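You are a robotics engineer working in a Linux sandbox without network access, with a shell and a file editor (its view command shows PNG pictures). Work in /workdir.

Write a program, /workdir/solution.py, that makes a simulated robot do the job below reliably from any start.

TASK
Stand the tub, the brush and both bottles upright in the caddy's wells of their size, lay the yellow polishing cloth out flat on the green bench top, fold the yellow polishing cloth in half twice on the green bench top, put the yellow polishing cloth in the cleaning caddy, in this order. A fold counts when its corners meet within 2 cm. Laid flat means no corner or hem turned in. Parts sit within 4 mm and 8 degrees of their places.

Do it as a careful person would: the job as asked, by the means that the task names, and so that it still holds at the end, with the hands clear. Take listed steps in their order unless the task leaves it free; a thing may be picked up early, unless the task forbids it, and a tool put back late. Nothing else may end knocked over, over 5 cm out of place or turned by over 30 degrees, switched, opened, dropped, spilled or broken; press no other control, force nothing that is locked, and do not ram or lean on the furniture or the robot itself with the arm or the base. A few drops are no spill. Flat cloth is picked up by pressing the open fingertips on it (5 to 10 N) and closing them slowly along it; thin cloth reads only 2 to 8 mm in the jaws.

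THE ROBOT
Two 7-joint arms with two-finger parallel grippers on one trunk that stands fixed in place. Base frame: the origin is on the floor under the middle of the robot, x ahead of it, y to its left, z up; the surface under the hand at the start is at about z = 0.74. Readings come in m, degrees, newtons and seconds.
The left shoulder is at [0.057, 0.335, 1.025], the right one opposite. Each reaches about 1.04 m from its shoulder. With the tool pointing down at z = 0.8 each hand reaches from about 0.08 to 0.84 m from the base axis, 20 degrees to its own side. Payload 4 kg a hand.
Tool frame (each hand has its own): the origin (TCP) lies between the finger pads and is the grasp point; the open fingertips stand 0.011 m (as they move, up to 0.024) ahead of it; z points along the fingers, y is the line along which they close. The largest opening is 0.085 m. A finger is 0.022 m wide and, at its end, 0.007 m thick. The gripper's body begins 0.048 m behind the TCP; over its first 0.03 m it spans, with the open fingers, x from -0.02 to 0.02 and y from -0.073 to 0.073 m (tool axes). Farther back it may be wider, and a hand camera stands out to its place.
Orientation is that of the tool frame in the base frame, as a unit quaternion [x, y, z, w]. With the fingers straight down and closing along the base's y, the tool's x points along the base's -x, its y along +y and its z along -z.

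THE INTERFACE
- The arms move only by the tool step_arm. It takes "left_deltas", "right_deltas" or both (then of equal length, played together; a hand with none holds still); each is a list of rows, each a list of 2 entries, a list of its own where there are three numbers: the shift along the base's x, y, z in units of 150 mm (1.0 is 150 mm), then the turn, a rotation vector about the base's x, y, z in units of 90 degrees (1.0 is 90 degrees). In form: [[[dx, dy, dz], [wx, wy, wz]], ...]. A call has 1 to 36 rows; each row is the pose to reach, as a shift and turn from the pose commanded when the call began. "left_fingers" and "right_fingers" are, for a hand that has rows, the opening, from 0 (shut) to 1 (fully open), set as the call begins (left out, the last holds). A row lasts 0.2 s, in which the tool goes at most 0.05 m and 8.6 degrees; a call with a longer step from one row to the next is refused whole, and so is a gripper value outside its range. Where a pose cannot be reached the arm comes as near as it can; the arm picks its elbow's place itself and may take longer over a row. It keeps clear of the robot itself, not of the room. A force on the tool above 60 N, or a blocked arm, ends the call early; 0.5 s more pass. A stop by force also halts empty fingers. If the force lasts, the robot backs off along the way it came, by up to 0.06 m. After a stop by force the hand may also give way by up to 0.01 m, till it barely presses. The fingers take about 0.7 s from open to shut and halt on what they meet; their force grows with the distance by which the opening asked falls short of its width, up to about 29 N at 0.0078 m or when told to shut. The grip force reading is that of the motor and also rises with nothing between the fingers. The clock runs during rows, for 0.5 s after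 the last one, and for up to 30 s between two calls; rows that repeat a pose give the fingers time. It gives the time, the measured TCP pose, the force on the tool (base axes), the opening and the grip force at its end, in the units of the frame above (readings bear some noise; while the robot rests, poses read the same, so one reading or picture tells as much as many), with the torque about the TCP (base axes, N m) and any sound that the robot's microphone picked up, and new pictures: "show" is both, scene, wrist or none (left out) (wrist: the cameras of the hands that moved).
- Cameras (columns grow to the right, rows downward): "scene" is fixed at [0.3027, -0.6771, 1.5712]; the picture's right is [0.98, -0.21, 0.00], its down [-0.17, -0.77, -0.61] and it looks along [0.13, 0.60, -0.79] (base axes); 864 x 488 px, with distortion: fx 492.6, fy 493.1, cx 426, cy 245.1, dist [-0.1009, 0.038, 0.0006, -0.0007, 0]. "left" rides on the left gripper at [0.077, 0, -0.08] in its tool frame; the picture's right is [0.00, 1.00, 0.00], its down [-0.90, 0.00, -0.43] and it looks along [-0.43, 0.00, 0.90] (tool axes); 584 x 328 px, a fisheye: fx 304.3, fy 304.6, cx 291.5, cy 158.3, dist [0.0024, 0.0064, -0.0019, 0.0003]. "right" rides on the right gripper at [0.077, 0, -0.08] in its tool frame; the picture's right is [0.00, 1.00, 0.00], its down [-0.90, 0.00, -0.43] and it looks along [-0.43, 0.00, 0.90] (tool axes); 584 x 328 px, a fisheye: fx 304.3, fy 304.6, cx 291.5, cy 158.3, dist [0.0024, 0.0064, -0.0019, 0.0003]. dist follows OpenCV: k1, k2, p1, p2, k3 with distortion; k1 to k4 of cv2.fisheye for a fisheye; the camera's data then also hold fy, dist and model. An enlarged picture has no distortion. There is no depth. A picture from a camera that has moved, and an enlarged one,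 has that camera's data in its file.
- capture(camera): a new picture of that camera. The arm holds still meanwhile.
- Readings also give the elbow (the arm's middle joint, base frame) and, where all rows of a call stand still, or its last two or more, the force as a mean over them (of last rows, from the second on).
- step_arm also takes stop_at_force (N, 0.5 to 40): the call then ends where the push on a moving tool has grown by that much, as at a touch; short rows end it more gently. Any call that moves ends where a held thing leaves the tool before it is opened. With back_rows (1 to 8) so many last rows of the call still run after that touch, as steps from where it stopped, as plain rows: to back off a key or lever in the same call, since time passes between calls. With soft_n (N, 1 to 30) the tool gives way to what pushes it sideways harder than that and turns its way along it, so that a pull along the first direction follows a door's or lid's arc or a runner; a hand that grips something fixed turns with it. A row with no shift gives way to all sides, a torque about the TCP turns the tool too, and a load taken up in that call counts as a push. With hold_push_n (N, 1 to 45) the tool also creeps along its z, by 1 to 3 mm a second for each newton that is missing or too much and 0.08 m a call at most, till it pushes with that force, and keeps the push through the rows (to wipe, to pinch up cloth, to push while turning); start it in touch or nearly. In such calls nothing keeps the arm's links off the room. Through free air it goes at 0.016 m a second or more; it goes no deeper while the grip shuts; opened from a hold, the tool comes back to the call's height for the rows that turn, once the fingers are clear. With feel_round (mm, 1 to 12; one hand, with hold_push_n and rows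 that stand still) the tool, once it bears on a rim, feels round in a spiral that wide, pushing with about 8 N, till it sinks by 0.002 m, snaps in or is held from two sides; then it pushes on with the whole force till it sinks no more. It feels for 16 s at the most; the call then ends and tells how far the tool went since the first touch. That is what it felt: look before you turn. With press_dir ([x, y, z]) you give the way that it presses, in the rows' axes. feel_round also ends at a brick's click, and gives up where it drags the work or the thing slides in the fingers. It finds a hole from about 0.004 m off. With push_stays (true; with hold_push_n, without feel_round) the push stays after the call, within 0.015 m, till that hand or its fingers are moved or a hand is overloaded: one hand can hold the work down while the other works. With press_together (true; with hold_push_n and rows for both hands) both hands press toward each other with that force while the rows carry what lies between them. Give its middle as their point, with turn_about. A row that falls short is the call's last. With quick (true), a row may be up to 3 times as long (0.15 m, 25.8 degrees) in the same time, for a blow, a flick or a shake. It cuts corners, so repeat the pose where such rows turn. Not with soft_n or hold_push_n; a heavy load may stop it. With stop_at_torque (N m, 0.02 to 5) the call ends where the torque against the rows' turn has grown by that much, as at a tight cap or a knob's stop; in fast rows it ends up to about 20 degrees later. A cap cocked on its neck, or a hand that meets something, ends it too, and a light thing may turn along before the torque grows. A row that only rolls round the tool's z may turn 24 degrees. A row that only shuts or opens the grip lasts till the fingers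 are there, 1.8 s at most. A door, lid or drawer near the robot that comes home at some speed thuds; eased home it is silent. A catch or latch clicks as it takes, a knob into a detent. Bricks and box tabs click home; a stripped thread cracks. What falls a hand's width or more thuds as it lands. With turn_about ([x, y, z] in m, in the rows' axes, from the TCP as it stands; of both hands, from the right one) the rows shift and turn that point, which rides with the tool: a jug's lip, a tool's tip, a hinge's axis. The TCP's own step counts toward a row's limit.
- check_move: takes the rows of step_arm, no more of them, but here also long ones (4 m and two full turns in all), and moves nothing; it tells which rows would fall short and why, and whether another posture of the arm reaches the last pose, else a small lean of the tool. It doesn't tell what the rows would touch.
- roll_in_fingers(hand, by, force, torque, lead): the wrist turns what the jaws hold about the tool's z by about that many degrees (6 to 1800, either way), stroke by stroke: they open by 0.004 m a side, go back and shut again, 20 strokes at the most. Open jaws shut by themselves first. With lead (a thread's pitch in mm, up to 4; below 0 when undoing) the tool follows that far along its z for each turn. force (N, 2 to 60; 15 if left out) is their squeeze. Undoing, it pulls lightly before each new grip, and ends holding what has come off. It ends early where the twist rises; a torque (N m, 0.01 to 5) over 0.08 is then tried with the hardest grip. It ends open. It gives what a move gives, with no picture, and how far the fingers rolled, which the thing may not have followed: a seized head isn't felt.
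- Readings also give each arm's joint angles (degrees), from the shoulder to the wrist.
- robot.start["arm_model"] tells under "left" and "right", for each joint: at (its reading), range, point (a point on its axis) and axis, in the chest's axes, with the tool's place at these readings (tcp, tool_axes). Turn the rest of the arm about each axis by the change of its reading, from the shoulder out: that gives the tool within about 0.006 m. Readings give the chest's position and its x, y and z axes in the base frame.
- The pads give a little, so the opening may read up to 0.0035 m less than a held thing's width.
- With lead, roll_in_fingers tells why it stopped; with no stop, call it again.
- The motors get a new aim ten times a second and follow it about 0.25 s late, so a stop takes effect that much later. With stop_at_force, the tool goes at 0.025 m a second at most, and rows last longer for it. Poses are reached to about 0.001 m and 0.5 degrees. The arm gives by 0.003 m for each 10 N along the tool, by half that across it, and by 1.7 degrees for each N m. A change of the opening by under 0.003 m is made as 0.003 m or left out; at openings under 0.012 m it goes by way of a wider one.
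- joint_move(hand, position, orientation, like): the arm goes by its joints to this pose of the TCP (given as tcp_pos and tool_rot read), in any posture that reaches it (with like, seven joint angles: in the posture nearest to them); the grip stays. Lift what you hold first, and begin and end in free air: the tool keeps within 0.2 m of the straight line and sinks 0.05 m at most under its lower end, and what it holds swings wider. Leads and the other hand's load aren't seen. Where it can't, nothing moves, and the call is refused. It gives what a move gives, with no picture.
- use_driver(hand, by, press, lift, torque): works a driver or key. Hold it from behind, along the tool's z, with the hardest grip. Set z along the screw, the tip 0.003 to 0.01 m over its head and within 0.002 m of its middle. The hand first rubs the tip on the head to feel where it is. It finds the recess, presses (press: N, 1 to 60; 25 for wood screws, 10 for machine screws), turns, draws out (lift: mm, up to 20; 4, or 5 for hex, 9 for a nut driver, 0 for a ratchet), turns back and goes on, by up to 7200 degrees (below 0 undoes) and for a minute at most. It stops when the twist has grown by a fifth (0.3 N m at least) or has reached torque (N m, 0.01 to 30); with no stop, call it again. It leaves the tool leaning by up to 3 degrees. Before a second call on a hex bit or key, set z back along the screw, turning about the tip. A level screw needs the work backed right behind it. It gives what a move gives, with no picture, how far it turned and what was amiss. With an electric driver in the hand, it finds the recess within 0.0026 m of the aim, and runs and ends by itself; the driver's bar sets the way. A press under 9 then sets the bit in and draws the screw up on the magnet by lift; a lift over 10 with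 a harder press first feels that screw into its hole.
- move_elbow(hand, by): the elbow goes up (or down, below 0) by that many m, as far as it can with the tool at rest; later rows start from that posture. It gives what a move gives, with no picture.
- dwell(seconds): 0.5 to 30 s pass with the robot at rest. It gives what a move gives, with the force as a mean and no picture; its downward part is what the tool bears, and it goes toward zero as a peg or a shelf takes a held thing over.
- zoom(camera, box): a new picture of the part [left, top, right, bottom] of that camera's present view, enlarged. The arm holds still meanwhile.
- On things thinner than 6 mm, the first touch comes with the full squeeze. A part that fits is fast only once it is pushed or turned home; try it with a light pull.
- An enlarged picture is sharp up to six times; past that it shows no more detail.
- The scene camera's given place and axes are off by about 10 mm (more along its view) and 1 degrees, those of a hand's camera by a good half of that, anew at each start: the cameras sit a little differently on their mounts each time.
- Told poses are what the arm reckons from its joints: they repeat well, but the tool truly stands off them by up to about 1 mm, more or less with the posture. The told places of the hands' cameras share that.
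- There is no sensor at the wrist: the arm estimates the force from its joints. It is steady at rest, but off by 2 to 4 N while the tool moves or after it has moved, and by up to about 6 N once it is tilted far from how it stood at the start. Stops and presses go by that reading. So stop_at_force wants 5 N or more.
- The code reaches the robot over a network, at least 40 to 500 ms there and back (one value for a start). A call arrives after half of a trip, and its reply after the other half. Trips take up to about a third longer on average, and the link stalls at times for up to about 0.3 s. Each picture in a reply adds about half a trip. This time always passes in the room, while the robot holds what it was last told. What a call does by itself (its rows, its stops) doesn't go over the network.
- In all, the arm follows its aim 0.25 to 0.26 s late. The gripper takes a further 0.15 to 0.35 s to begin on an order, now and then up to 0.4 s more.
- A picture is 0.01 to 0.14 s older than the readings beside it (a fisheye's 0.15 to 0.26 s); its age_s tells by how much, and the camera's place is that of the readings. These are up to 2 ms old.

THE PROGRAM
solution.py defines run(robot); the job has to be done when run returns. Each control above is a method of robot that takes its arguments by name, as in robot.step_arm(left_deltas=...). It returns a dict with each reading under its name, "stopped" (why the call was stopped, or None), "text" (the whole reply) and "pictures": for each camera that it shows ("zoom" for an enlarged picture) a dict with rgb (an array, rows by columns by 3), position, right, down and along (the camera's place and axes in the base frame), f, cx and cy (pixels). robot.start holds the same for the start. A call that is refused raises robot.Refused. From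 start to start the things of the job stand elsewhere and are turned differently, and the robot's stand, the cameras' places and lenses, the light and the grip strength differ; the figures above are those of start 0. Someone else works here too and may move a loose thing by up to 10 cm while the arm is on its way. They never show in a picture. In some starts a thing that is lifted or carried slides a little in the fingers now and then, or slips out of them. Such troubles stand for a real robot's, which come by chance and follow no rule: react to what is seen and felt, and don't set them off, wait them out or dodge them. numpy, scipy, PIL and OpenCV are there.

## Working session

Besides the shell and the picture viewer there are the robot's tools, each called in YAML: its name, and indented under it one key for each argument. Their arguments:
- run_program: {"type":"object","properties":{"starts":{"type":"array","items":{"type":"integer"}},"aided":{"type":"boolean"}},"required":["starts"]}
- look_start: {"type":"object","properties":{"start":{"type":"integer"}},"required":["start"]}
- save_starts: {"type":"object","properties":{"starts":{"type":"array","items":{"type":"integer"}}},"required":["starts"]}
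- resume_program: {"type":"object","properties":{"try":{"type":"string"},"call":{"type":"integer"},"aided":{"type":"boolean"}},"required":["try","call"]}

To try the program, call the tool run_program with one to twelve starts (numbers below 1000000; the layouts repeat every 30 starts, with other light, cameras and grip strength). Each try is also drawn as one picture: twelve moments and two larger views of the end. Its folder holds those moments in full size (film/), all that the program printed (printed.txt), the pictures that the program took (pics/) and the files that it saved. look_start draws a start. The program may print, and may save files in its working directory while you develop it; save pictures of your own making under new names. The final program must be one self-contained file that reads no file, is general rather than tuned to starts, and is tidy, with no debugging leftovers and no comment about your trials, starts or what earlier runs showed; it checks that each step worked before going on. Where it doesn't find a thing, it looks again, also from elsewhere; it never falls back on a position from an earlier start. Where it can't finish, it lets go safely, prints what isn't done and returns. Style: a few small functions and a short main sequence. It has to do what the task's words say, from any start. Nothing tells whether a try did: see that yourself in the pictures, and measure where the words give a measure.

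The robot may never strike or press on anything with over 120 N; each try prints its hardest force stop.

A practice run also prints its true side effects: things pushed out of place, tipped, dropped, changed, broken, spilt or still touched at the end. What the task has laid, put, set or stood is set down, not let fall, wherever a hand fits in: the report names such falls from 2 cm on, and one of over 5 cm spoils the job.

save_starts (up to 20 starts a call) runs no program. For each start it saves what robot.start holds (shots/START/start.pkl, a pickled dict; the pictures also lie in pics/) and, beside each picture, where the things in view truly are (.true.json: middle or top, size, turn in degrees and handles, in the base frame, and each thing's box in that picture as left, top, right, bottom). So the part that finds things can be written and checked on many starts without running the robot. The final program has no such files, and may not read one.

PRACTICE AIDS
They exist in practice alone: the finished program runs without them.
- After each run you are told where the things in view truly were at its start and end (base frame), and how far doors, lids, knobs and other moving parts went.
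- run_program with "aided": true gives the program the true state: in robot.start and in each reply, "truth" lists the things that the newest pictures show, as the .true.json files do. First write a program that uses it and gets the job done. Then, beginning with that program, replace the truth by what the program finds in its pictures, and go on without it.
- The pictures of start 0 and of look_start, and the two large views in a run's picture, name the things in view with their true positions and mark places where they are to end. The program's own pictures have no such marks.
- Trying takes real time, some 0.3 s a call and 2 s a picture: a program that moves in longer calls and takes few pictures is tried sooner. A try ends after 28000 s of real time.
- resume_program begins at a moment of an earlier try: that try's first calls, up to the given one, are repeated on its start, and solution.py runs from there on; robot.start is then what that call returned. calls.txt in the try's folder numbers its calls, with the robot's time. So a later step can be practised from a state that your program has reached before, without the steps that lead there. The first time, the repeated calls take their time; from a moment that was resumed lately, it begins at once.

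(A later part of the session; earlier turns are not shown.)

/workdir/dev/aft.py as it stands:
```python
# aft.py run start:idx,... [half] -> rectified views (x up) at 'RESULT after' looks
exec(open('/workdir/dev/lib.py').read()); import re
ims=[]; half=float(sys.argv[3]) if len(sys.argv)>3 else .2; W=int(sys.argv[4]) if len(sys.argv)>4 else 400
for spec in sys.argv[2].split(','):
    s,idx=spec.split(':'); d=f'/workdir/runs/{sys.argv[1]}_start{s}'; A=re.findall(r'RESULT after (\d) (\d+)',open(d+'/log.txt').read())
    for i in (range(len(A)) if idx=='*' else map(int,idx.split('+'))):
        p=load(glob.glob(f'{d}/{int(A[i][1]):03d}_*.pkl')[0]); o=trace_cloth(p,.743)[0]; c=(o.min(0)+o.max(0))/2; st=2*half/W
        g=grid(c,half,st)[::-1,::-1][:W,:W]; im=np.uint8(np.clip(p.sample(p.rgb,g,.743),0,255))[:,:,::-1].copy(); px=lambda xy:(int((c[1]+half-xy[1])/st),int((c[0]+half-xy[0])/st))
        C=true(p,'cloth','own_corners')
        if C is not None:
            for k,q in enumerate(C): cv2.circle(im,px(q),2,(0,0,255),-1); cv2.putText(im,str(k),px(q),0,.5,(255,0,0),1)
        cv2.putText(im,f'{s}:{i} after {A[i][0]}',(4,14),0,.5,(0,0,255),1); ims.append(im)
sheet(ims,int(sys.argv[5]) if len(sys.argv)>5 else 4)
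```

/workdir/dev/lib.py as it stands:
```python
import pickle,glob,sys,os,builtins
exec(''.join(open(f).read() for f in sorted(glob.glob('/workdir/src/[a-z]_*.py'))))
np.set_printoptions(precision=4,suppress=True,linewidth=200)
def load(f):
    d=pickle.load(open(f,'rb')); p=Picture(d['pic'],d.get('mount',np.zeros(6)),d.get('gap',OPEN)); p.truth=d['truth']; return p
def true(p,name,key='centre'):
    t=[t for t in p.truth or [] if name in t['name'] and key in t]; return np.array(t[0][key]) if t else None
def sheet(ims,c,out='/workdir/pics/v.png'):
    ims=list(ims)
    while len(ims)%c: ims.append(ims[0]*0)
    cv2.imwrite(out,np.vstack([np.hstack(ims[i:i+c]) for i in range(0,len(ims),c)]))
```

```bash
cd /workdir && cat dev/x51.py dev/exp.py dev/build.sh; cat src/e_outline.py
```

```text
SUB=[("range(24)","range(8)"),
("0.042, 12, 0.005)","0.042, 12, 0.005)\n    rig.look('right')"),
("    stroke(rig, end + 0.044","    rig.look('right')\n    stroke(rig, end + 0.044"),
("0.07, 14, 0.009)\n","0.07, 14, 0.009)\n    rig.look('right')\n"),
("    carry(rig, way[2:], step=0.015)\n","    rig.look('right')\n    carry(rig, way[2:], step=0.015)\n"),
("        if last == 5 and is_stowed(rig, outline):","        if last == 5:")]
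S=[4,14,24,10,23,11,17,8,3,5,6,15]
VAR={s:dict() for k,s in enumerate(S)}
# exp.py spec.py : cloth-only build with literal->expression substitutions (SUB list) and VAR dict start->params
import sys,glob
spec={}; exec(open(sys.argv[1]).read(),spec)
s=''.join(open(f).read() for f in sorted(glob.glob('/workdir/src/[a-z]_*.py')))
for a,b in spec['SUB']:
    assert s.count(a)==1,(a,s.count(a)); s=s.replace(a,b)
s+=open('/workdir/dev/known.py').read()+f'''
P={{}}; VAR={spec['VAR']!r}
def run(robot):
    rig, st = quick_start(robot); P.update(VAR[st]); print("RESULT variant", P)
    try: stow_cloth(rig); print("The items")
    except Trouble as t: print("Not done", t)
'''+spec.get('EXTRA','')+open('/workdir/dev/dbg.py').read()
open('/workdir/solution.py','w').write(s); compile(s,'s','exec'); print(list(spec['VAR']))
#!/bin/bash
# build.sh [main file] : debug build ; build.sh final
cd /workdir
if [ "$1" = final ]; then cat src/[a-z]_*.py | grep -v '# *DEV$' > solution.py; else cat src/[a-z]_*.py $1 dev/dbg.py > solution.py; fi
python3 -m py_compile solution.py
# ---------------------------------------------------------------- the cloth's outline

class Corner(NamedTuple):
    place: np.ndarray
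    inward: np.ndarray          # along the bisector
    flaw: float                 # by how much the outline there differs from a neat corner
    index: int                  # in the outline


class Quad(NamedTuple):
    corners: np.ndarray         # anticlockwise
    flaws: np.ndarray           # the outline's largest departure from it, round each corner

    @property
    def sides(self):
        return norm(self.corners - np.roll(self.corners, 1, axis=0))

    def facing(self, degrees):
        """The corners, beginning with the two of the side that faces that way."""
        first = np.argmax((self.corners + np.roll(self.corners, -1, axis=0)) @ unit(degrees))
        return np.roll(self.corners, -first, axis=0)


def cloth_mask(picture, scale=1):
    rgb = cv2.resize(picture.rgb, None, fx=scale, fy=scale, interpolation=cv2.INTER_CUBIC)
    yellow = np.uint8(rgb[..., 2] + 8 < 0.54 * (rgb[..., 1] + 8))
    sheen = cv2.dilate(yellow, np.ones((4 * scale + 1,) * 2)) & (rgb[..., 0] > 1.15 * rgb[..., 1])
    return largest_blob(yellow | sheen)


def trace_cloth(picture, z):
    """The cloth's outline, anticlockwise in steps of 1 mm, and whether all of it is in view; or None."""
    mask = np.uint8(cloth_mask(picture, 3))
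    if mask.sum() < 9000:
        return None
    pixels = (cv2.findContours(mask, cv2.RETR_EXTERNAL, cv2.CHAIN_APPROX_NONE)[0][0][:, 0] - 1) / 3
    open_view = cv2.erode(picture.clear, np.ones((5, 5)), borderValue=0)
    points = gaussian_filter1d(picture.on_level(pixels, z), 2, axis=0, mode="wrap")
    length = np.cumsum(norm(points - np.roll(points, 1, axis=0)))
    outline = np.transpose([np.interp(np.arange(0, length[-1], 0.001), length, p, period=length[-1]) for p in points.T])
    return outline, open_view[tuple(np.int32(pixels).T[::-1])].min() > 0


def find_corners(outline, leg=20):
    """Places where two straight edges of the outline meet at about a right angle, the neatest first."""
    steps = np.arange(-leg, leg + 1)
    pieces = (outline @ [1, 1j])[(np.arange(len(outline))[:, None] + steps) % len(outline)]
    fits = []
    for angle in (80, 90, 100, 110):
        model = 0.001 * np.abs(steps) * np.exp(-0.5j * np.radians(angle) * np.sign(steps))
        turn = np.exp(1j * np.angle(pieces @ np.conj(model - model.mean())))
        tip = pieces.mean(axis=1) - turn * model.mean()
        flaw = np.abs(pieces - tip[:, None] - turn[:, None] * model).max(axis=1) + 2e-5 * abs(angle - 90)
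        fits.append([flaw, tip.real, tip.imag, turn.real, turn.imag])
    fits = np.array(fits)
    fits = fits[fits[:, 0].argmin(axis=0), :, np.arange(len(outline))]
    best = np.nonzero(fits[:, 0] == minimum_filter1d(fits[:, 0], 2 * leg, mode="wrap"))[0]
    return [Corner(fits[k, 1:3], fits[k, 3:], fits[k, 0], k) for k in best[np.argsort(fits[best, 0])] if fits[k, 0] < 0.005]


def fit_quad(outline):
    """The four straight sides that fit the outline best."""
    box = cv2.boxPoints(cv2.minAreaRect(np.float32(outline * 1000))) / 1000
    ends = np.sort([np.argmin(norm(outline - corner)) for corner in box])
    normals, offsets = [], []
    for first, count in zip(ends, np.diff(ends, append=ends[0] + len(outline))):
        side = np.roll(outline, -first, axis=0)[count // 8:max(count * 7 // 8, 2)]
        normals.append(np.linalg.svd(side - side.mean(axis=0), full_matrices=False)[2][1])
        offsets.append(normals[-1] @ side.mean(axis=0))
    corners = np.array([np.linalg.lstsq([normals[k - 1], normals[k]], [offsets[k - 1], offsets[k]], rcond=None)[0] for k in range(4)])
    astray = np.abs(outline @ np.transpose(normals) - offsets).min(axis=1)
    distances = norm(outline[:, None] - corners)
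    flaws = [astray[distances.argmin(axis=1) == k].max(initial=distances[:, k].min()) for k in range(4)]
    return Quad(corners, np.array(flaws))
```

```bash
cd /workdir && python3 dev/aft.py 051 '8:*' .22 400 4
```

```text
(no output)
```

View /workdir/pics/v.png

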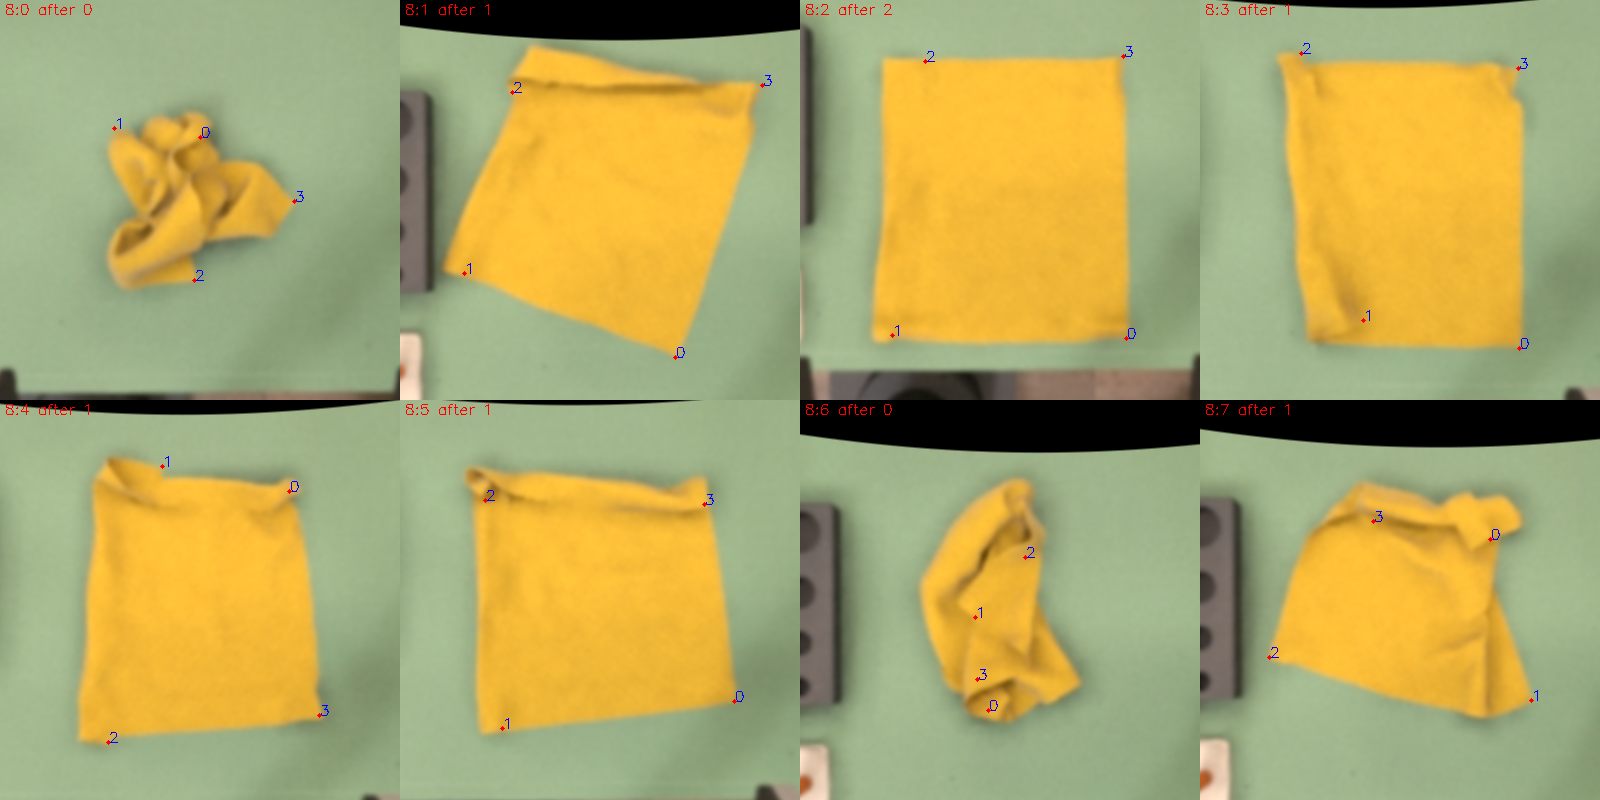

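```bash
cd /workdir && cat dev/t_st.py; python3 dev/t_st.py 051 | cut -c1-220
```

```text
# corner trace during the stow relative to the right hand's fingertips, in the caddy frame (far, left, up); order c0(bottom outer) c3 c2 c1
import re,glob,sys,numpy as np
for d in sorted(glob.glob(f'/workdir/runs/{sys.argv[1]}_start*'),key=lambda d:int(d.split('start')[1])):
    if len(sys.argv)>2 and sys.argv[2]!='*' and d.split('start')[1] not in sys.argv[2].split(','): continue
    T=open(d+'/log.txt').read(); i=max(T.rfind('RESULT after 4'),T.rfind('f2 done'))
    if i<0 or 'hem_stow' in T: continue
    print('==',d.split('start')[1],*re.findall(r'RESULT variant (.*)',T)); H=None; last=None
    for l in T[T.rfind(' pic ',0,i)-5:].split('\n'):
        m=re.search(r"\| l \[(.*?)\] F(\[.*?\]) (g\S+).*\| r \[(.*?)\] F(\[.*?\]) (g\S+)",l)
        if m: H=np.array(m[4].split(),float); g=(m[3],m[6])
        m=re.search(r"pic \d+ \w+ \['(\w+)'.*?(\[\[.*?\]\])",l)
        if m:
            C=np.array(eval(m[2]))[[0,3,2,1]]
            if last is not None and np.abs(C-last).max()<.0015: continue
            last=C; o=H-[0,0,.024] if H is not None else C.mean(0)*[1,1,0]+[0,0,.74]; D=np.int32(np.round(1000*(C-o)))
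            print('  ',m[1].ljust(12),'x',D[:,0],'y',D[:,1],'dz',D[:,2],'z',np.int32(np.round(1000*(C[:,2]-.74))),'max %d'%(1000*max(np.linalg.norm(p-q) for p in C for q in C)),g if H is not None else '')
== 3 {}
   search       x [ 3  0 -3 -1] y [-2  6  4 -8] dz [ 3  1 12 11] z [ 3  1 12 11] max 16 
   stow         x [91 89 80 88] y [-56 -48 -48 -58] dz [-3 -5  5  5] z [ 5  3 13 13] max 15 ('g7.2/22', 'g10.8/25')
   stow         x [15 17 35 33] y [-14  -4 -10  -8] dz [-107 -109  -83 -105] z [71 69 95 73] max 32 ('g7.2/22', 'g10.3/24')
   stow         x [94 96 89 90] y [-22 -13 -21 -18] dz [11  9  4 18] z [28 26 21 35] max 14 ('g7.2/22', 'g10.3/24')
   search       x [144 146 139 140] y [-22 -13 -21 -18] dz [-163 -165 -169 -155] z [26 24 20 34] max 14 ('g40.0/0', 'g40.4/0')
== 4 {}
   search       x [-2 -3  3  4] y [-1  4 -3  0] dz [ 3  1 11 10] z [ 3  1 11 10] max 13 
   stow         x [93 91 87 98] y [-45 -41 -47 -42] dz [-4 -6  5  6] z [ 3  1 12 13] max 13 ('g5.9/22', 'g11.9/31')
   stow         x [-12 -10  -3   4] y [-13 -10 -16  -8] dz [-108 -111  -92 -108] z [71 68 87 71] max 21 ('g5.9/22', 'g11.2/29')
   stow         x [89 90 85 82] y [-25 -20 -28 -18] dz [14 14 17 20] z [29 29 32 35] max 11 ('g5.9/21', 'g11.2/29')
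   search       x [139 140 135 132] y [-25 -20 -27 -18] dz [-161 -161 -159 -155] z [28 28 30 34] max 11 ('g39.9/0', 'g40.3/0')
== 5 {}
   search       x [-1 -3  3  0] y [-1  4  0 -2] dz [ 2  1 13 12] z [ 2  1 13 12] max 14 
   stow         x [82 80 80 80] y [-53 -48 -50 -51] dz [-6 -8  4  2] z [ 5  3 15 13] max 12 ('g5.3/43', 'g6.8/37')
   stow         x [13 12 35 34] y [-17  -5 -11 -16] dz [-97 -98 -88 -90] z [77 76 86 84] max 25 ('g4.8/42', 'g6.4/35')
   stow         x [96 95 95 94] y [-29 -22 -23 -27] dz [-2 -5  3  2] z [16 13 21 20] max 8 ('g4.8/43', 'g6.4/35')
   search       x [149 147 146 146] y [-29 -23 -24 -27] dz [-175 -177 -168 -170] z [14 12 21 19] max 9 ('g40.0/0', 'g40.5/0')
== 6 {}
   search       x [ 2  1 -4 -1] y [-2  3  1 -3] dz [ 5  3 13 14] z [ 5  3 13 14] max 12 
   stow         x [90 89 79 88] y [-53 -48 -51 -53] dz [-2 -4  7  6] z [ 7  5 16 15] max 15 ('g9.3/17', 'g7.0/11')
   stow         x [22 25 43 42] y [-12  -6 -14  -6] dz [-104 -108  -81  -99] z [73 69 96 78] max 33 ('g7.0/13', 'g6.7/11')
   stow         x [95 96 92 92] y [-19 -14 -19 -12] dz [15 14  9 21] z [32 31 26 38] max 13 ('g7.0/12', 'g6.7/11')
== 10 {}
   search       x [  6   4 -13   4] y [-3  7  0 -3] dz [ 4  1  6 11] z [ 4  1  6 11] max 19 
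   stow         x [88 83 68 85] y [-50 -40 -47 -49] dz [-5 -7 -2  2] z [ 3  1  6 10] max 20 ('g8.0/22', 'g11.6/21')
   stow         x [12 15 35 33] y [-11  17 -23  -7] dz [-113 -132  -81 -111] z [64 45 96 66] max 67 ('g6.8/19', 'g11.6/22')
   stow         x [95 89 90 89] y [-10  20 -21  -7] dz [18 30  1 23] z [37 49 20 42] max 49 ('g6.8/20', 'g11.6/22')
== 11 {}
   search       x [ 1  0 -4  3] y [-2  0  3  0] dz [ 5  3 17 14] z [ 5  3 17 14] max 14 
   stow         x [93 91 81 94] y [-49 -47 -45 -47] dz [ 1 -1 12 10] z [ 6  4 17 15] max 16 ('g7.9/22', 'g8.4/19')
   stow         x [23 24 67 47] y [-3 -8 -2  7] dz [-106 -110  -73 -102] z [ 68  64 101  72] max 57 ('g7.9/23', 'g7.2/19')
   stow         x [102 102  96  98] y [-18 -24 -19 -10] dz [11  9  4 17] z [31 29 24 37] max 16 ('g7.9/22', 'g7.2/19')
   search       x [151 151 145 146] y [-16 -22 -16  -7] dz [-158 -160 -165 -153] z [30 28 23 35] max 17 ('g40.0/0', 'g40.0/0')
== 14 {}
   search       x [ 5  2 -7 -1] y [-2  4  2 -3] dz [ 5  3 17 15] z [ 5  3 17 15] max 17 
   stow         x [100  97  76  93] y [-52 -46 -50 -51] dz [-4 -6  6  5] z [ 6  4 16 15] max 26 ('g7.7/19', 'g6.0/14')
   stow         x [-6 -8 18 20] y [ -1   4 -15 -12] dz [-124 -124  -90 -106] z [55 55 89 73] max 46 ('g7.7/19', 'g6.0/14')
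   stow         x [83 85 85 79] y [-11  -4 -22 -17] dz [25 24 11 23] z [40 39 26 38] max 22 ('g7.7/18', 'g6.0/14')
== 15 {}
   search       x [ 1  0 -3  3] y [-6  1  8 -3] dz [ 4  2 14 13] z [ 4  2 14 13] max 16 
   stow         x [94 94 85 96] y [-52 -46 -42 -49] dz [-4 -6  5  5] z [ 4  2 13 13] max 16 ('g9.6/16', 'g11.5/22')
   stow         x [ 7  9 24 21] y [-12  -5  -8  -8] dz [-113 -114  -92 -111] z [66 65 87 68] max 27 ('g6.7/10', 'g11.5/22')
   stow         x [89 91 80 82] y [-12  -7  -9  -6] dz [20 17 20 28] z [34 31 34 42] max 14 ('g7.0/10', 'g11.5/21')
== 17 {}
   search       x [ 6  3 -5 -3] y [-2  5 -1 -2] dz [ 3  2 14 14] z [ 3  2 14 14] max 15 
   stow         x [86 85 59 76] y [-57 -52 -58 -55] dz [-2 -4  3  9] z [ 7  5 12 18] max 27 ('g6.4/23', 'g6.7/20')
   stow         x [24 24 47 44] y [-10   5 -30  -5] dz [-106 -106  -66  -93] z [ 70  70 110  83] max 57 ('g6.4/22', 'g6.4/19')
   stow         x [100 101  84  92] y [-26 -19 -38 -24] dz [ 8  6 -5  8] z [28 26 15 28] max 27 ('g6.4/23', 'g6.4/19')
   search       x [148 150 138 142] y [-23 -17 -34 -22] dz [-161 -163 -174 -162] z [27 25 14 26] max 23 ('g40.3/0', 'g40.3/0')
== 23 {}
   search       x [ 3  1 -2  0] y [-3  1  1  1] dz [ 4  2 14 13] z [ 4  2 14 13] max 12 
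   stow         x [97 95 83 93] y [-52 -48 -49 -48] dz [-5 -7  5  6] z [ 4  2 14 15] max 17 ('g6.6/35', 'g6.6/22')
   stow         x [34 27 59 54] y [-9 -6 -8 -2] dz [-106 -112  -76  -96] z [ 70  64 100  80] max 48 ('g6.6/34', 'g6.3/22')
   stow         x [102 103  98  98] y [-27 -23 -22 -19] dz [ 9  8  2 13] z [30 29 23 34] max 11 ('g6.6/34', 'g6.3/21')
== 24 {}
   search       x [-2 -3  0  4] y [-2  3  3 -4] dz [ 5  3 19 14] z [ 5  3 19 14] max 16 
   stow         x [88 87 85 95] y [-50 -47 -46 -51] dz [ 0 -2 12  8] z [ 6  4 18 14] max 14 ('g8.0/23', 'g11.6/20')
   stow         x [ 7  8 33 24] y [-11  -5  -6  -7] dz [-108 -109  -90 -109] z [71 70 90 70] max 32 ('g6.4/18', 'g11.2/20')
   stow         x [89 91 86 87] y [-10  -5  -8  -5] dz [15 14 22 28] z [29 28 36 42] max 14 ('g6.4/18', 'g11.2/20')
```

```bash
cd /workdir && cat dev/t_f6.py; python3 dev/t_f6.py 051 | cut -c1-220; cat dev/t_f7.py; python3 dev/t_f7.py 051 | cut -c1-220
```

```text
# flip: error budget. all in the strip frame (a, v), mm
import re,glob,sys,numpy as np
R=[]
for r in sys.argv[1:]:
  for d in sorted(glob.glob(f'/workdir/runs/{r}_start*'),key=lambda d:int(d.split('start')[1])):
    T=open(d+'/log.txt').read(); m=re.search(r"\['pinch', 'fold_again'\]",T)
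    if not m: continue
    pics=lambda s:[np.array(eval(x)) for x in re.findall(r"pic \d+ \w+ \[.*?\] (\[\[.*?\]\])",s)]
    C=pics(T[:m.start()])[-1]; rest=T[m.start():]
    a=C[0]+C[3]-C[1]-C[2]; a[2]=0; a/=np.linalg.norm(a); v=np.array([-a[1],a[0],0]); B=np.array([a,v]).T
    hands=lambda key:[np.array([x[0].split(),x[1].split()],float) for x in re.findall(key+r" s \| l \[(.*?)\] .*\| r \[(.*?)\]",rest)]
    Hp=hands(r"\['pinch', 'fold_again'\]"); Hc=hands(r"\['carry', 'fold_again'\]")
    if "_corner" not in rest or "stroke" not in rest or " pic " not in rest[rest.find("stroke"):]: continue
    i=rest.find("['far_corner'" if 'far_corner' in rest else "['sight_corner'"); M=pics(rest[rest.rfind('#',0,i):])[0]; j=rest.find("['stroke'"); S=pics(rest[i:j]); E=pics(rest[j:])[0]
    f=lambda x:'%4d%4d'%tuple(np.round(1000*x@B)); bot=lambda X:(X[0]+X[3])/2; top=lambda X:(X[1]+X[2])/2; H=Hc[1][1]
    g=re.findall(r"\['carry', 'fold_again'\] s .*?g([\d.]+)/.*g([\d.]+)/",rest)[0]
    print(f"{d.split('/')[-1].replace('start',''):7s} g{g[0]:>4},{g[1]:>4} pinch-c1{f(Hp[0][1]-C[1])} |mid c1-H{f(M[1]-Hc[0][1])}{1000*(M[1]-Hc[0][1])[2]+24:4.0f} c2-H{f(M[2]-Hc[0][1])}{1000*(M[2]-Hc[0][1])[2]+24:4.0f} |H-bot{f(H-bot(M))} |pre c1-H{f(S[-1][1]-H) if S else ''} |c1-H{f(E[1]-H)} c2-H{f(E[2]-H)} bot moved{f(bot(E)-bot(M))} |t-b{f(top(E)-bot(E))}")
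051_3   g10.8,10.3 pinch-c1  10  20 |mid c1-H  -5 -18  12 c2-H  -8  -9  -4 |H-bot -37  12 |pre c1-H  38 -21 |c1-H  38 -22 c2-H  32 -13 bot moved   0  -1 |t-b  -2  -5
051_4   g 7.7, 2.8 pinch-c1  12  19 |mid c1-H   0  -8  17 c2-H   0 -18   2 |H-bot -35  15 |pre c1-H  34  -6 |c1-H  44 -15 c2-H  45 -18 bot moved   2  -1 |t-b   7  -1
051_5   g 4.8, 4.0 pinch-c1  16  17 |mid c1-H  -1 -17   6 c2-H  -1 -14   1 |H-bot -40  14 |pre c1-H  37 -17 |c1-H  45 -17 c2-H  47 -14 bot moved   2   0 |t-b   4  -1
051_6   g 6.1, 4.8 pinch-c1  16  19 |mid c1-H  -1 -20   4 c2-H  -2 -17  -1 |H-bot -41  16 |pre c1-H  33 -19 |c1-H  44 -20 c2-H  39 -17 bot moved   4   0 |t-b  -3  -3
051_10  g 9.2,12.4 pinch-c1  15  20 |mid c1-H  -6 -19  14 c2-H -22 -11   4 |H-bot -35  12 |pre c1-H  34 -18 |c1-H  52 -19 c2-H  35 -22 bot moved  17  -2 |t-b  -8  -6
051_11  g 6.7,10.8 pinch-c1  11  13 |mid c1-H  -5 -11  14 c2-H  -7 -10  -5 |H-bot -35  12 |pre c1-H  36  -9 |c1-H  37 -10 c2-H  29 -10 bot moved   0   0 |t-b  -2   2
051_14  g 9.2, 4.4 pinch-c1  18  18 |mid c1-H  -2 -17   3 c2-H  -1 -13  -2 |H-bot -41  13 |pre c1-H  36 -18 |c1-H  44 -19 c2-H  36 -17 bot moved   6  -1 |t-b  -6  -4
051_15  g 5.6, 2.2 pinch-c1  19  17 |mid c1-H  -1 -16   6 c2-H  -3  -6 -11 |H-bot -42  13 |pre c1-H  32 -13 |c1-H  44 -12 c2-H  35  -5 bot moved   0  -1 |t-b  -2   5
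051_17  g 5.3, 9.2 pinch-c1  11  23 |mid c1-H  -4 -13  12 c2-H  -5 -18  -3 |H-bot -39  13 |pre c1-H  30 -17 |c1-H  33 -19 c2-H  31 -19 bot moved   0   0 |t-b  -7  -6
051_23  g 4.9, 4.6 pinch-c1  10  18 |mid c1-H  -2 -14   6 c2-H  -2 -16  -0 |H-bot -41  14 |pre c1-H  32 -14 |c1-H  40 -14 c2-H  38 -15 bot moved   1  -1 |t-b  -4   1
051_24  g 8.4,10.8 pinch-c1  17  18 |mid c1-H  -4 -18  10 c2-H -70  55 -31 |H-bot -31  16 |pre c1-H  32 -17 |c1-H  41 -18 c2-H  36 -14 bot moved   3   0 |t-b   5   1
# flip pinch: hems relative to the pinch, and whether the lower ply was kept
import re,glob,sys,numpy as np
rows=[]
for r in sys.argv[1:]:
  for d in sorted(glob.glob(f'/workdir/runs/{r}_start*'),key=lambda d:int(d.split('start')[1])):
    T=open(d+'/log.txt').read(); m=re.search(r"\['pinch', 'fold_again'\]",T)
    if not m: continue
    pics=lambda s:[np.array(eval(x)) for x in re.findall(r"pic \d+ \w+ \[.*?\] (\[\[.*?\]\])",s)]
    C=pics(T[:m.start()])[-1]; rest=T[m.start():]
    a=C[0]+C[3]-C[1]-C[2]; a[2]=0; a/=np.linalg.norm(a); v=np.array([-a[1],a[0],0]); B=np.array([a,v]).T
    L=re.findall(r"t=([\d.]+) \['pinch', 'fold_again'\] s \| l \[(.*?)\] .*\| r \[(.*?)\] F(\[.*?\]) g([\d.]+)/(\d+)",rest); H=np.array(L[1][2].split(),float)
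    if "_corner" not in rest or "stroke" not in rest or " pic " not in rest[rest.find("stroke"):]: continue
    i=rest.find("['far_corner'" if 'far_corner' in rest else "['sight_corner'"); M=pics(rest[rest.rfind('#',0,i):])[0]; E=pics(rest[rest.find("['stroke'"):])[0]
    f=lambda x:'%4d%4d'%tuple(np.round(1000*x@B)); lost=1000*np.linalg.norm(M[2]-M[1])
    print(f"{d.split('/')[-1].replace('start',''):7s} H-c1{f(H-C[1])} H-c2{f(H-C[2])} z {1000*C[1][2]-740:3.0f}{1000*C[2][2]-740:3.0f} Hz {1000*H[2]-740:.1f} close {float(L[2][0])-float(L[1][0]):.1f}s g{L[2][4]:>5}/{L[2][5]:2} F{L[2][3]:18} c2-c1 {lost:4.0f} {'LOST' if lost>22 else '    '} end %d"%(1000*max(np.linalg.norm(p-q) for p in E for q in E)))
051_3   H-c1  11  21 H-c2  17  16 z   1  1 Hz 25.9 close 0.8s g 10.3/26 F[-0.3,-0.7,-0.6]   c2-c1   18      end 16
051_4   H-c1  12  20 H-c2  19  18 z   2  4 Hz 25.7 close 0.9s g  2.8/33 F[0.3,1.4,0.5]      c2-c1   18      end 13
051_5   H-c1  17  19 H-c2  21  16 z   1  1 Hz 25.9 close 0.9s g  5.3/11 F[0.5,0.4,-1.7]     c2-c1    6      end 14
051_6   H-c1  18  20 H-c2  20  17 z   1  1 Hz 26.0 close 0.9s g  5.8/7  F[1.0,-1.5,1.4]     c2-c1    6      end 12
051_10  H-c1  18  21 H-c2  21  16 z   1  1 Hz 25.5 close 0.7s g 12.4/21 F[-0.1,-0.4,-0.4]   c2-c1   20      end 19
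051_11  H-c1  14  14 H-c2  21  17 z   3  1 Hz 25.6 close 0.8s g 10.8/23 F[-1.9,-1.3,-1.2]   c2-c1   19      end 14
051_14  H-c1  19  19 H-c2  20  15 z   1  2 Hz 25.9 close 1.1s g  4.8/9  F[-0.7,-0.4,0.4]    c2-c1    6      end 17
051_15  H-c1  18  18 H-c2  21  13 z   1  1 Hz 25.9 close 0.9s g  2.2/23 F[0.0,0.2,-2.0]     c2-c1   20      end 16
051_17  H-c1  12  24 H-c2  17  19 z   1  1 Hz 25.9 close 1.1s g  9.2/38 F[2.3,0.3,0.6]      c2-c1   16      end 15
051_23  H-c1  12  18 H-c2  17  18 z   3  1 Hz 26.1 close 1.3s g  4.6/43 F[0.2,1.1,0.0]      c2-c1    6      end 12
051_24  H-c1  18  19 H-c2  21  16 z   2  3 Hz 25.9 close 0.7s g 10.8/21 F[-0.5,1.5,0.2]     c2-c1  106 LOST end 16
```

```bash
cd /workdir && cat dev/lib.py; sed -n 1,45p runs/051_start14/log.txt | grep "pinch\|TEXT" | cut -c1-260; grep -n "would meet" runs/04[2-9]*/log.txt runs/05*/log.txt | cut -c1-200
```

```text
import pickle,glob,sys,os,builtins
exec(''.join(open(f).read() for f in sorted(glob.glob('/workdir/src/[a-z]_*.py'))))
np.set_printoptions(precision=4,suppress=True,linewidth=200)
def load(f):
    d=pickle.load(open(f,'rb')); p=Picture(d['pic'],d.get('mount',np.zeros(6)),d.get('gap',OPEN)); p.truth=d['truth']; return p
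def true(p,name,key='centre'):
    t=[t for t in p.truth or [] if name in t['name'] and key in t]; return np.array(t[0][key]) if t else None
def sheet(ims,c,out='/workdir/pics/v.png'):
    ims=list(ims)
    while len(ims)%c: ims.append(ims[0]*0)
    cv2.imwrite(out,np.vstack([np.hstack(ims[i:i+c]) for i in range(0,len(ims),c)]))
#9 38s t=32.1 ['pinch', 'shake_out'] s | l [ 0.2971 -0.3509  0.9088] F[0.2,-0.8,2.2] g40.5/0 q[71,62,-24,34,37,81,-94] | r [ 0.4008 -0.4509  0.8951] F[-1.4,1.5,-0.1] g39.9/0 q[-29,19,-12,115,6,46,-27]
   TEXT ['left hand out of reach, approached as far as the arm can: row 22 (row 22: the arm would meet the other arm; short by 0.013 m and 1.0 degrees)']
#19 68s t=57.5 ['pinch', 'shake_out'] s | l [ 0.297  -0.3458  0.9324] F[0.1,-0.4,1.7] g40.5/0 q[72,60,-22,34,36,82,-95] | r [ 0.4009 -0.4509  0.93  ] F[-0.9,-1.2,1.5] g39.6/0 q[-33,16,-17,111,6,53,-28]
   TEXT ['left hand out of reach, approached as far as the arm can: row 21 (row 21: the arm would meet the other arm; short by 0.005 m and 1.0 degrees)']
#29 97s t=82.8 ['pinch', 'shake_out'] s | l [ 0.3074 -0.3545  0.7699] F[1.5,0.1,3.0] g40.5/0 q[61,74,-35,35,35,72,-1] | r [ 0.401  -0.4509  0.7695] F[-1.6,0.0,-0.4] g40.5/0 q[-21,35,-1,122,2,23,-24]
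#30 104s t=84.5 ['pinch', 'shake_out'] s | l [ 0.3189 -0.3397  0.7679] F[-0.2,0.7,2.2] g40.5/0 q[60,74,-35,35,35,73,0] | r [ 0.3997 -0.4334  0.7674] F[-1.0,0.6,0.3] g40.5/0 q[-18,35,-1,124,2,21,-26]
#31 110s t=86.2 ['pinch', 'shake_out'] s | l [ 0.3189 -0.3399  0.7644] F[-0.1,1.1,5.7] g40.8/0 q[60,74,-35,35,35,73,0] | r [ 0.4    -0.4333  0.7641] F[-2.3,0.3,7.4] g40.8/0 q[-18,35,-1,124,1,20,-26]
#32 133s t=92.1 ['pinch', 'shake_out'] s | l [ 0.3198 -0.341   0.7668] F[-0.1,0.2,6.8] g6.8/20 q[60,74,-35,34,35,73,1] | r [ 0.4007 -0.4335  0.7659] F[1.3,0.9,6.8] g5.6/3 q[-18,35,-1,124,1,21,-25]
#33 141s t=93.7 ['pinch', 'shake_out'] s | l [ 0.3183 -0.3397  0.775 ] F[0.1,-1.4,1.8] g2.0/20 q[60,74,-35,34,34,74,1] | r [ 0.3995 -0.433   0.7738] F[-0.6,-1.1,0.1] g2.4/20 q[-17,34,-1,124,2,22,-26]
RESULT   pinched [0.002, 0.0024]
runs/047_start4/log.txt:12:   TEXT ['left hand out of reach, approached as far as the arm can: row 21 (row 21: the arm would meet the other arm; short by 0.012 m and 2.0 degrees)']
runs/051_start14/log.txt:12:   TEXT ['left hand out of reach, approached as far as the arm can: row 22 (row 22: the arm would meet the other arm; short by 0.013 m and 1.0 degrees)']
runs/051_start14/log.txt:25:   TEXT ['left hand out of reach, approached as far as the arm can: row 21 (row 21: the arm would meet the other arm; short by 0.005 m and 1.0 degrees)']
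runs/051_start4/log.txt:12:   TEXT ['left hand out of reach, approached as far as the arm can: row 21 (row 21: the arm would meet the other arm; short by 0.01 m and 2.0 degrees)']
```

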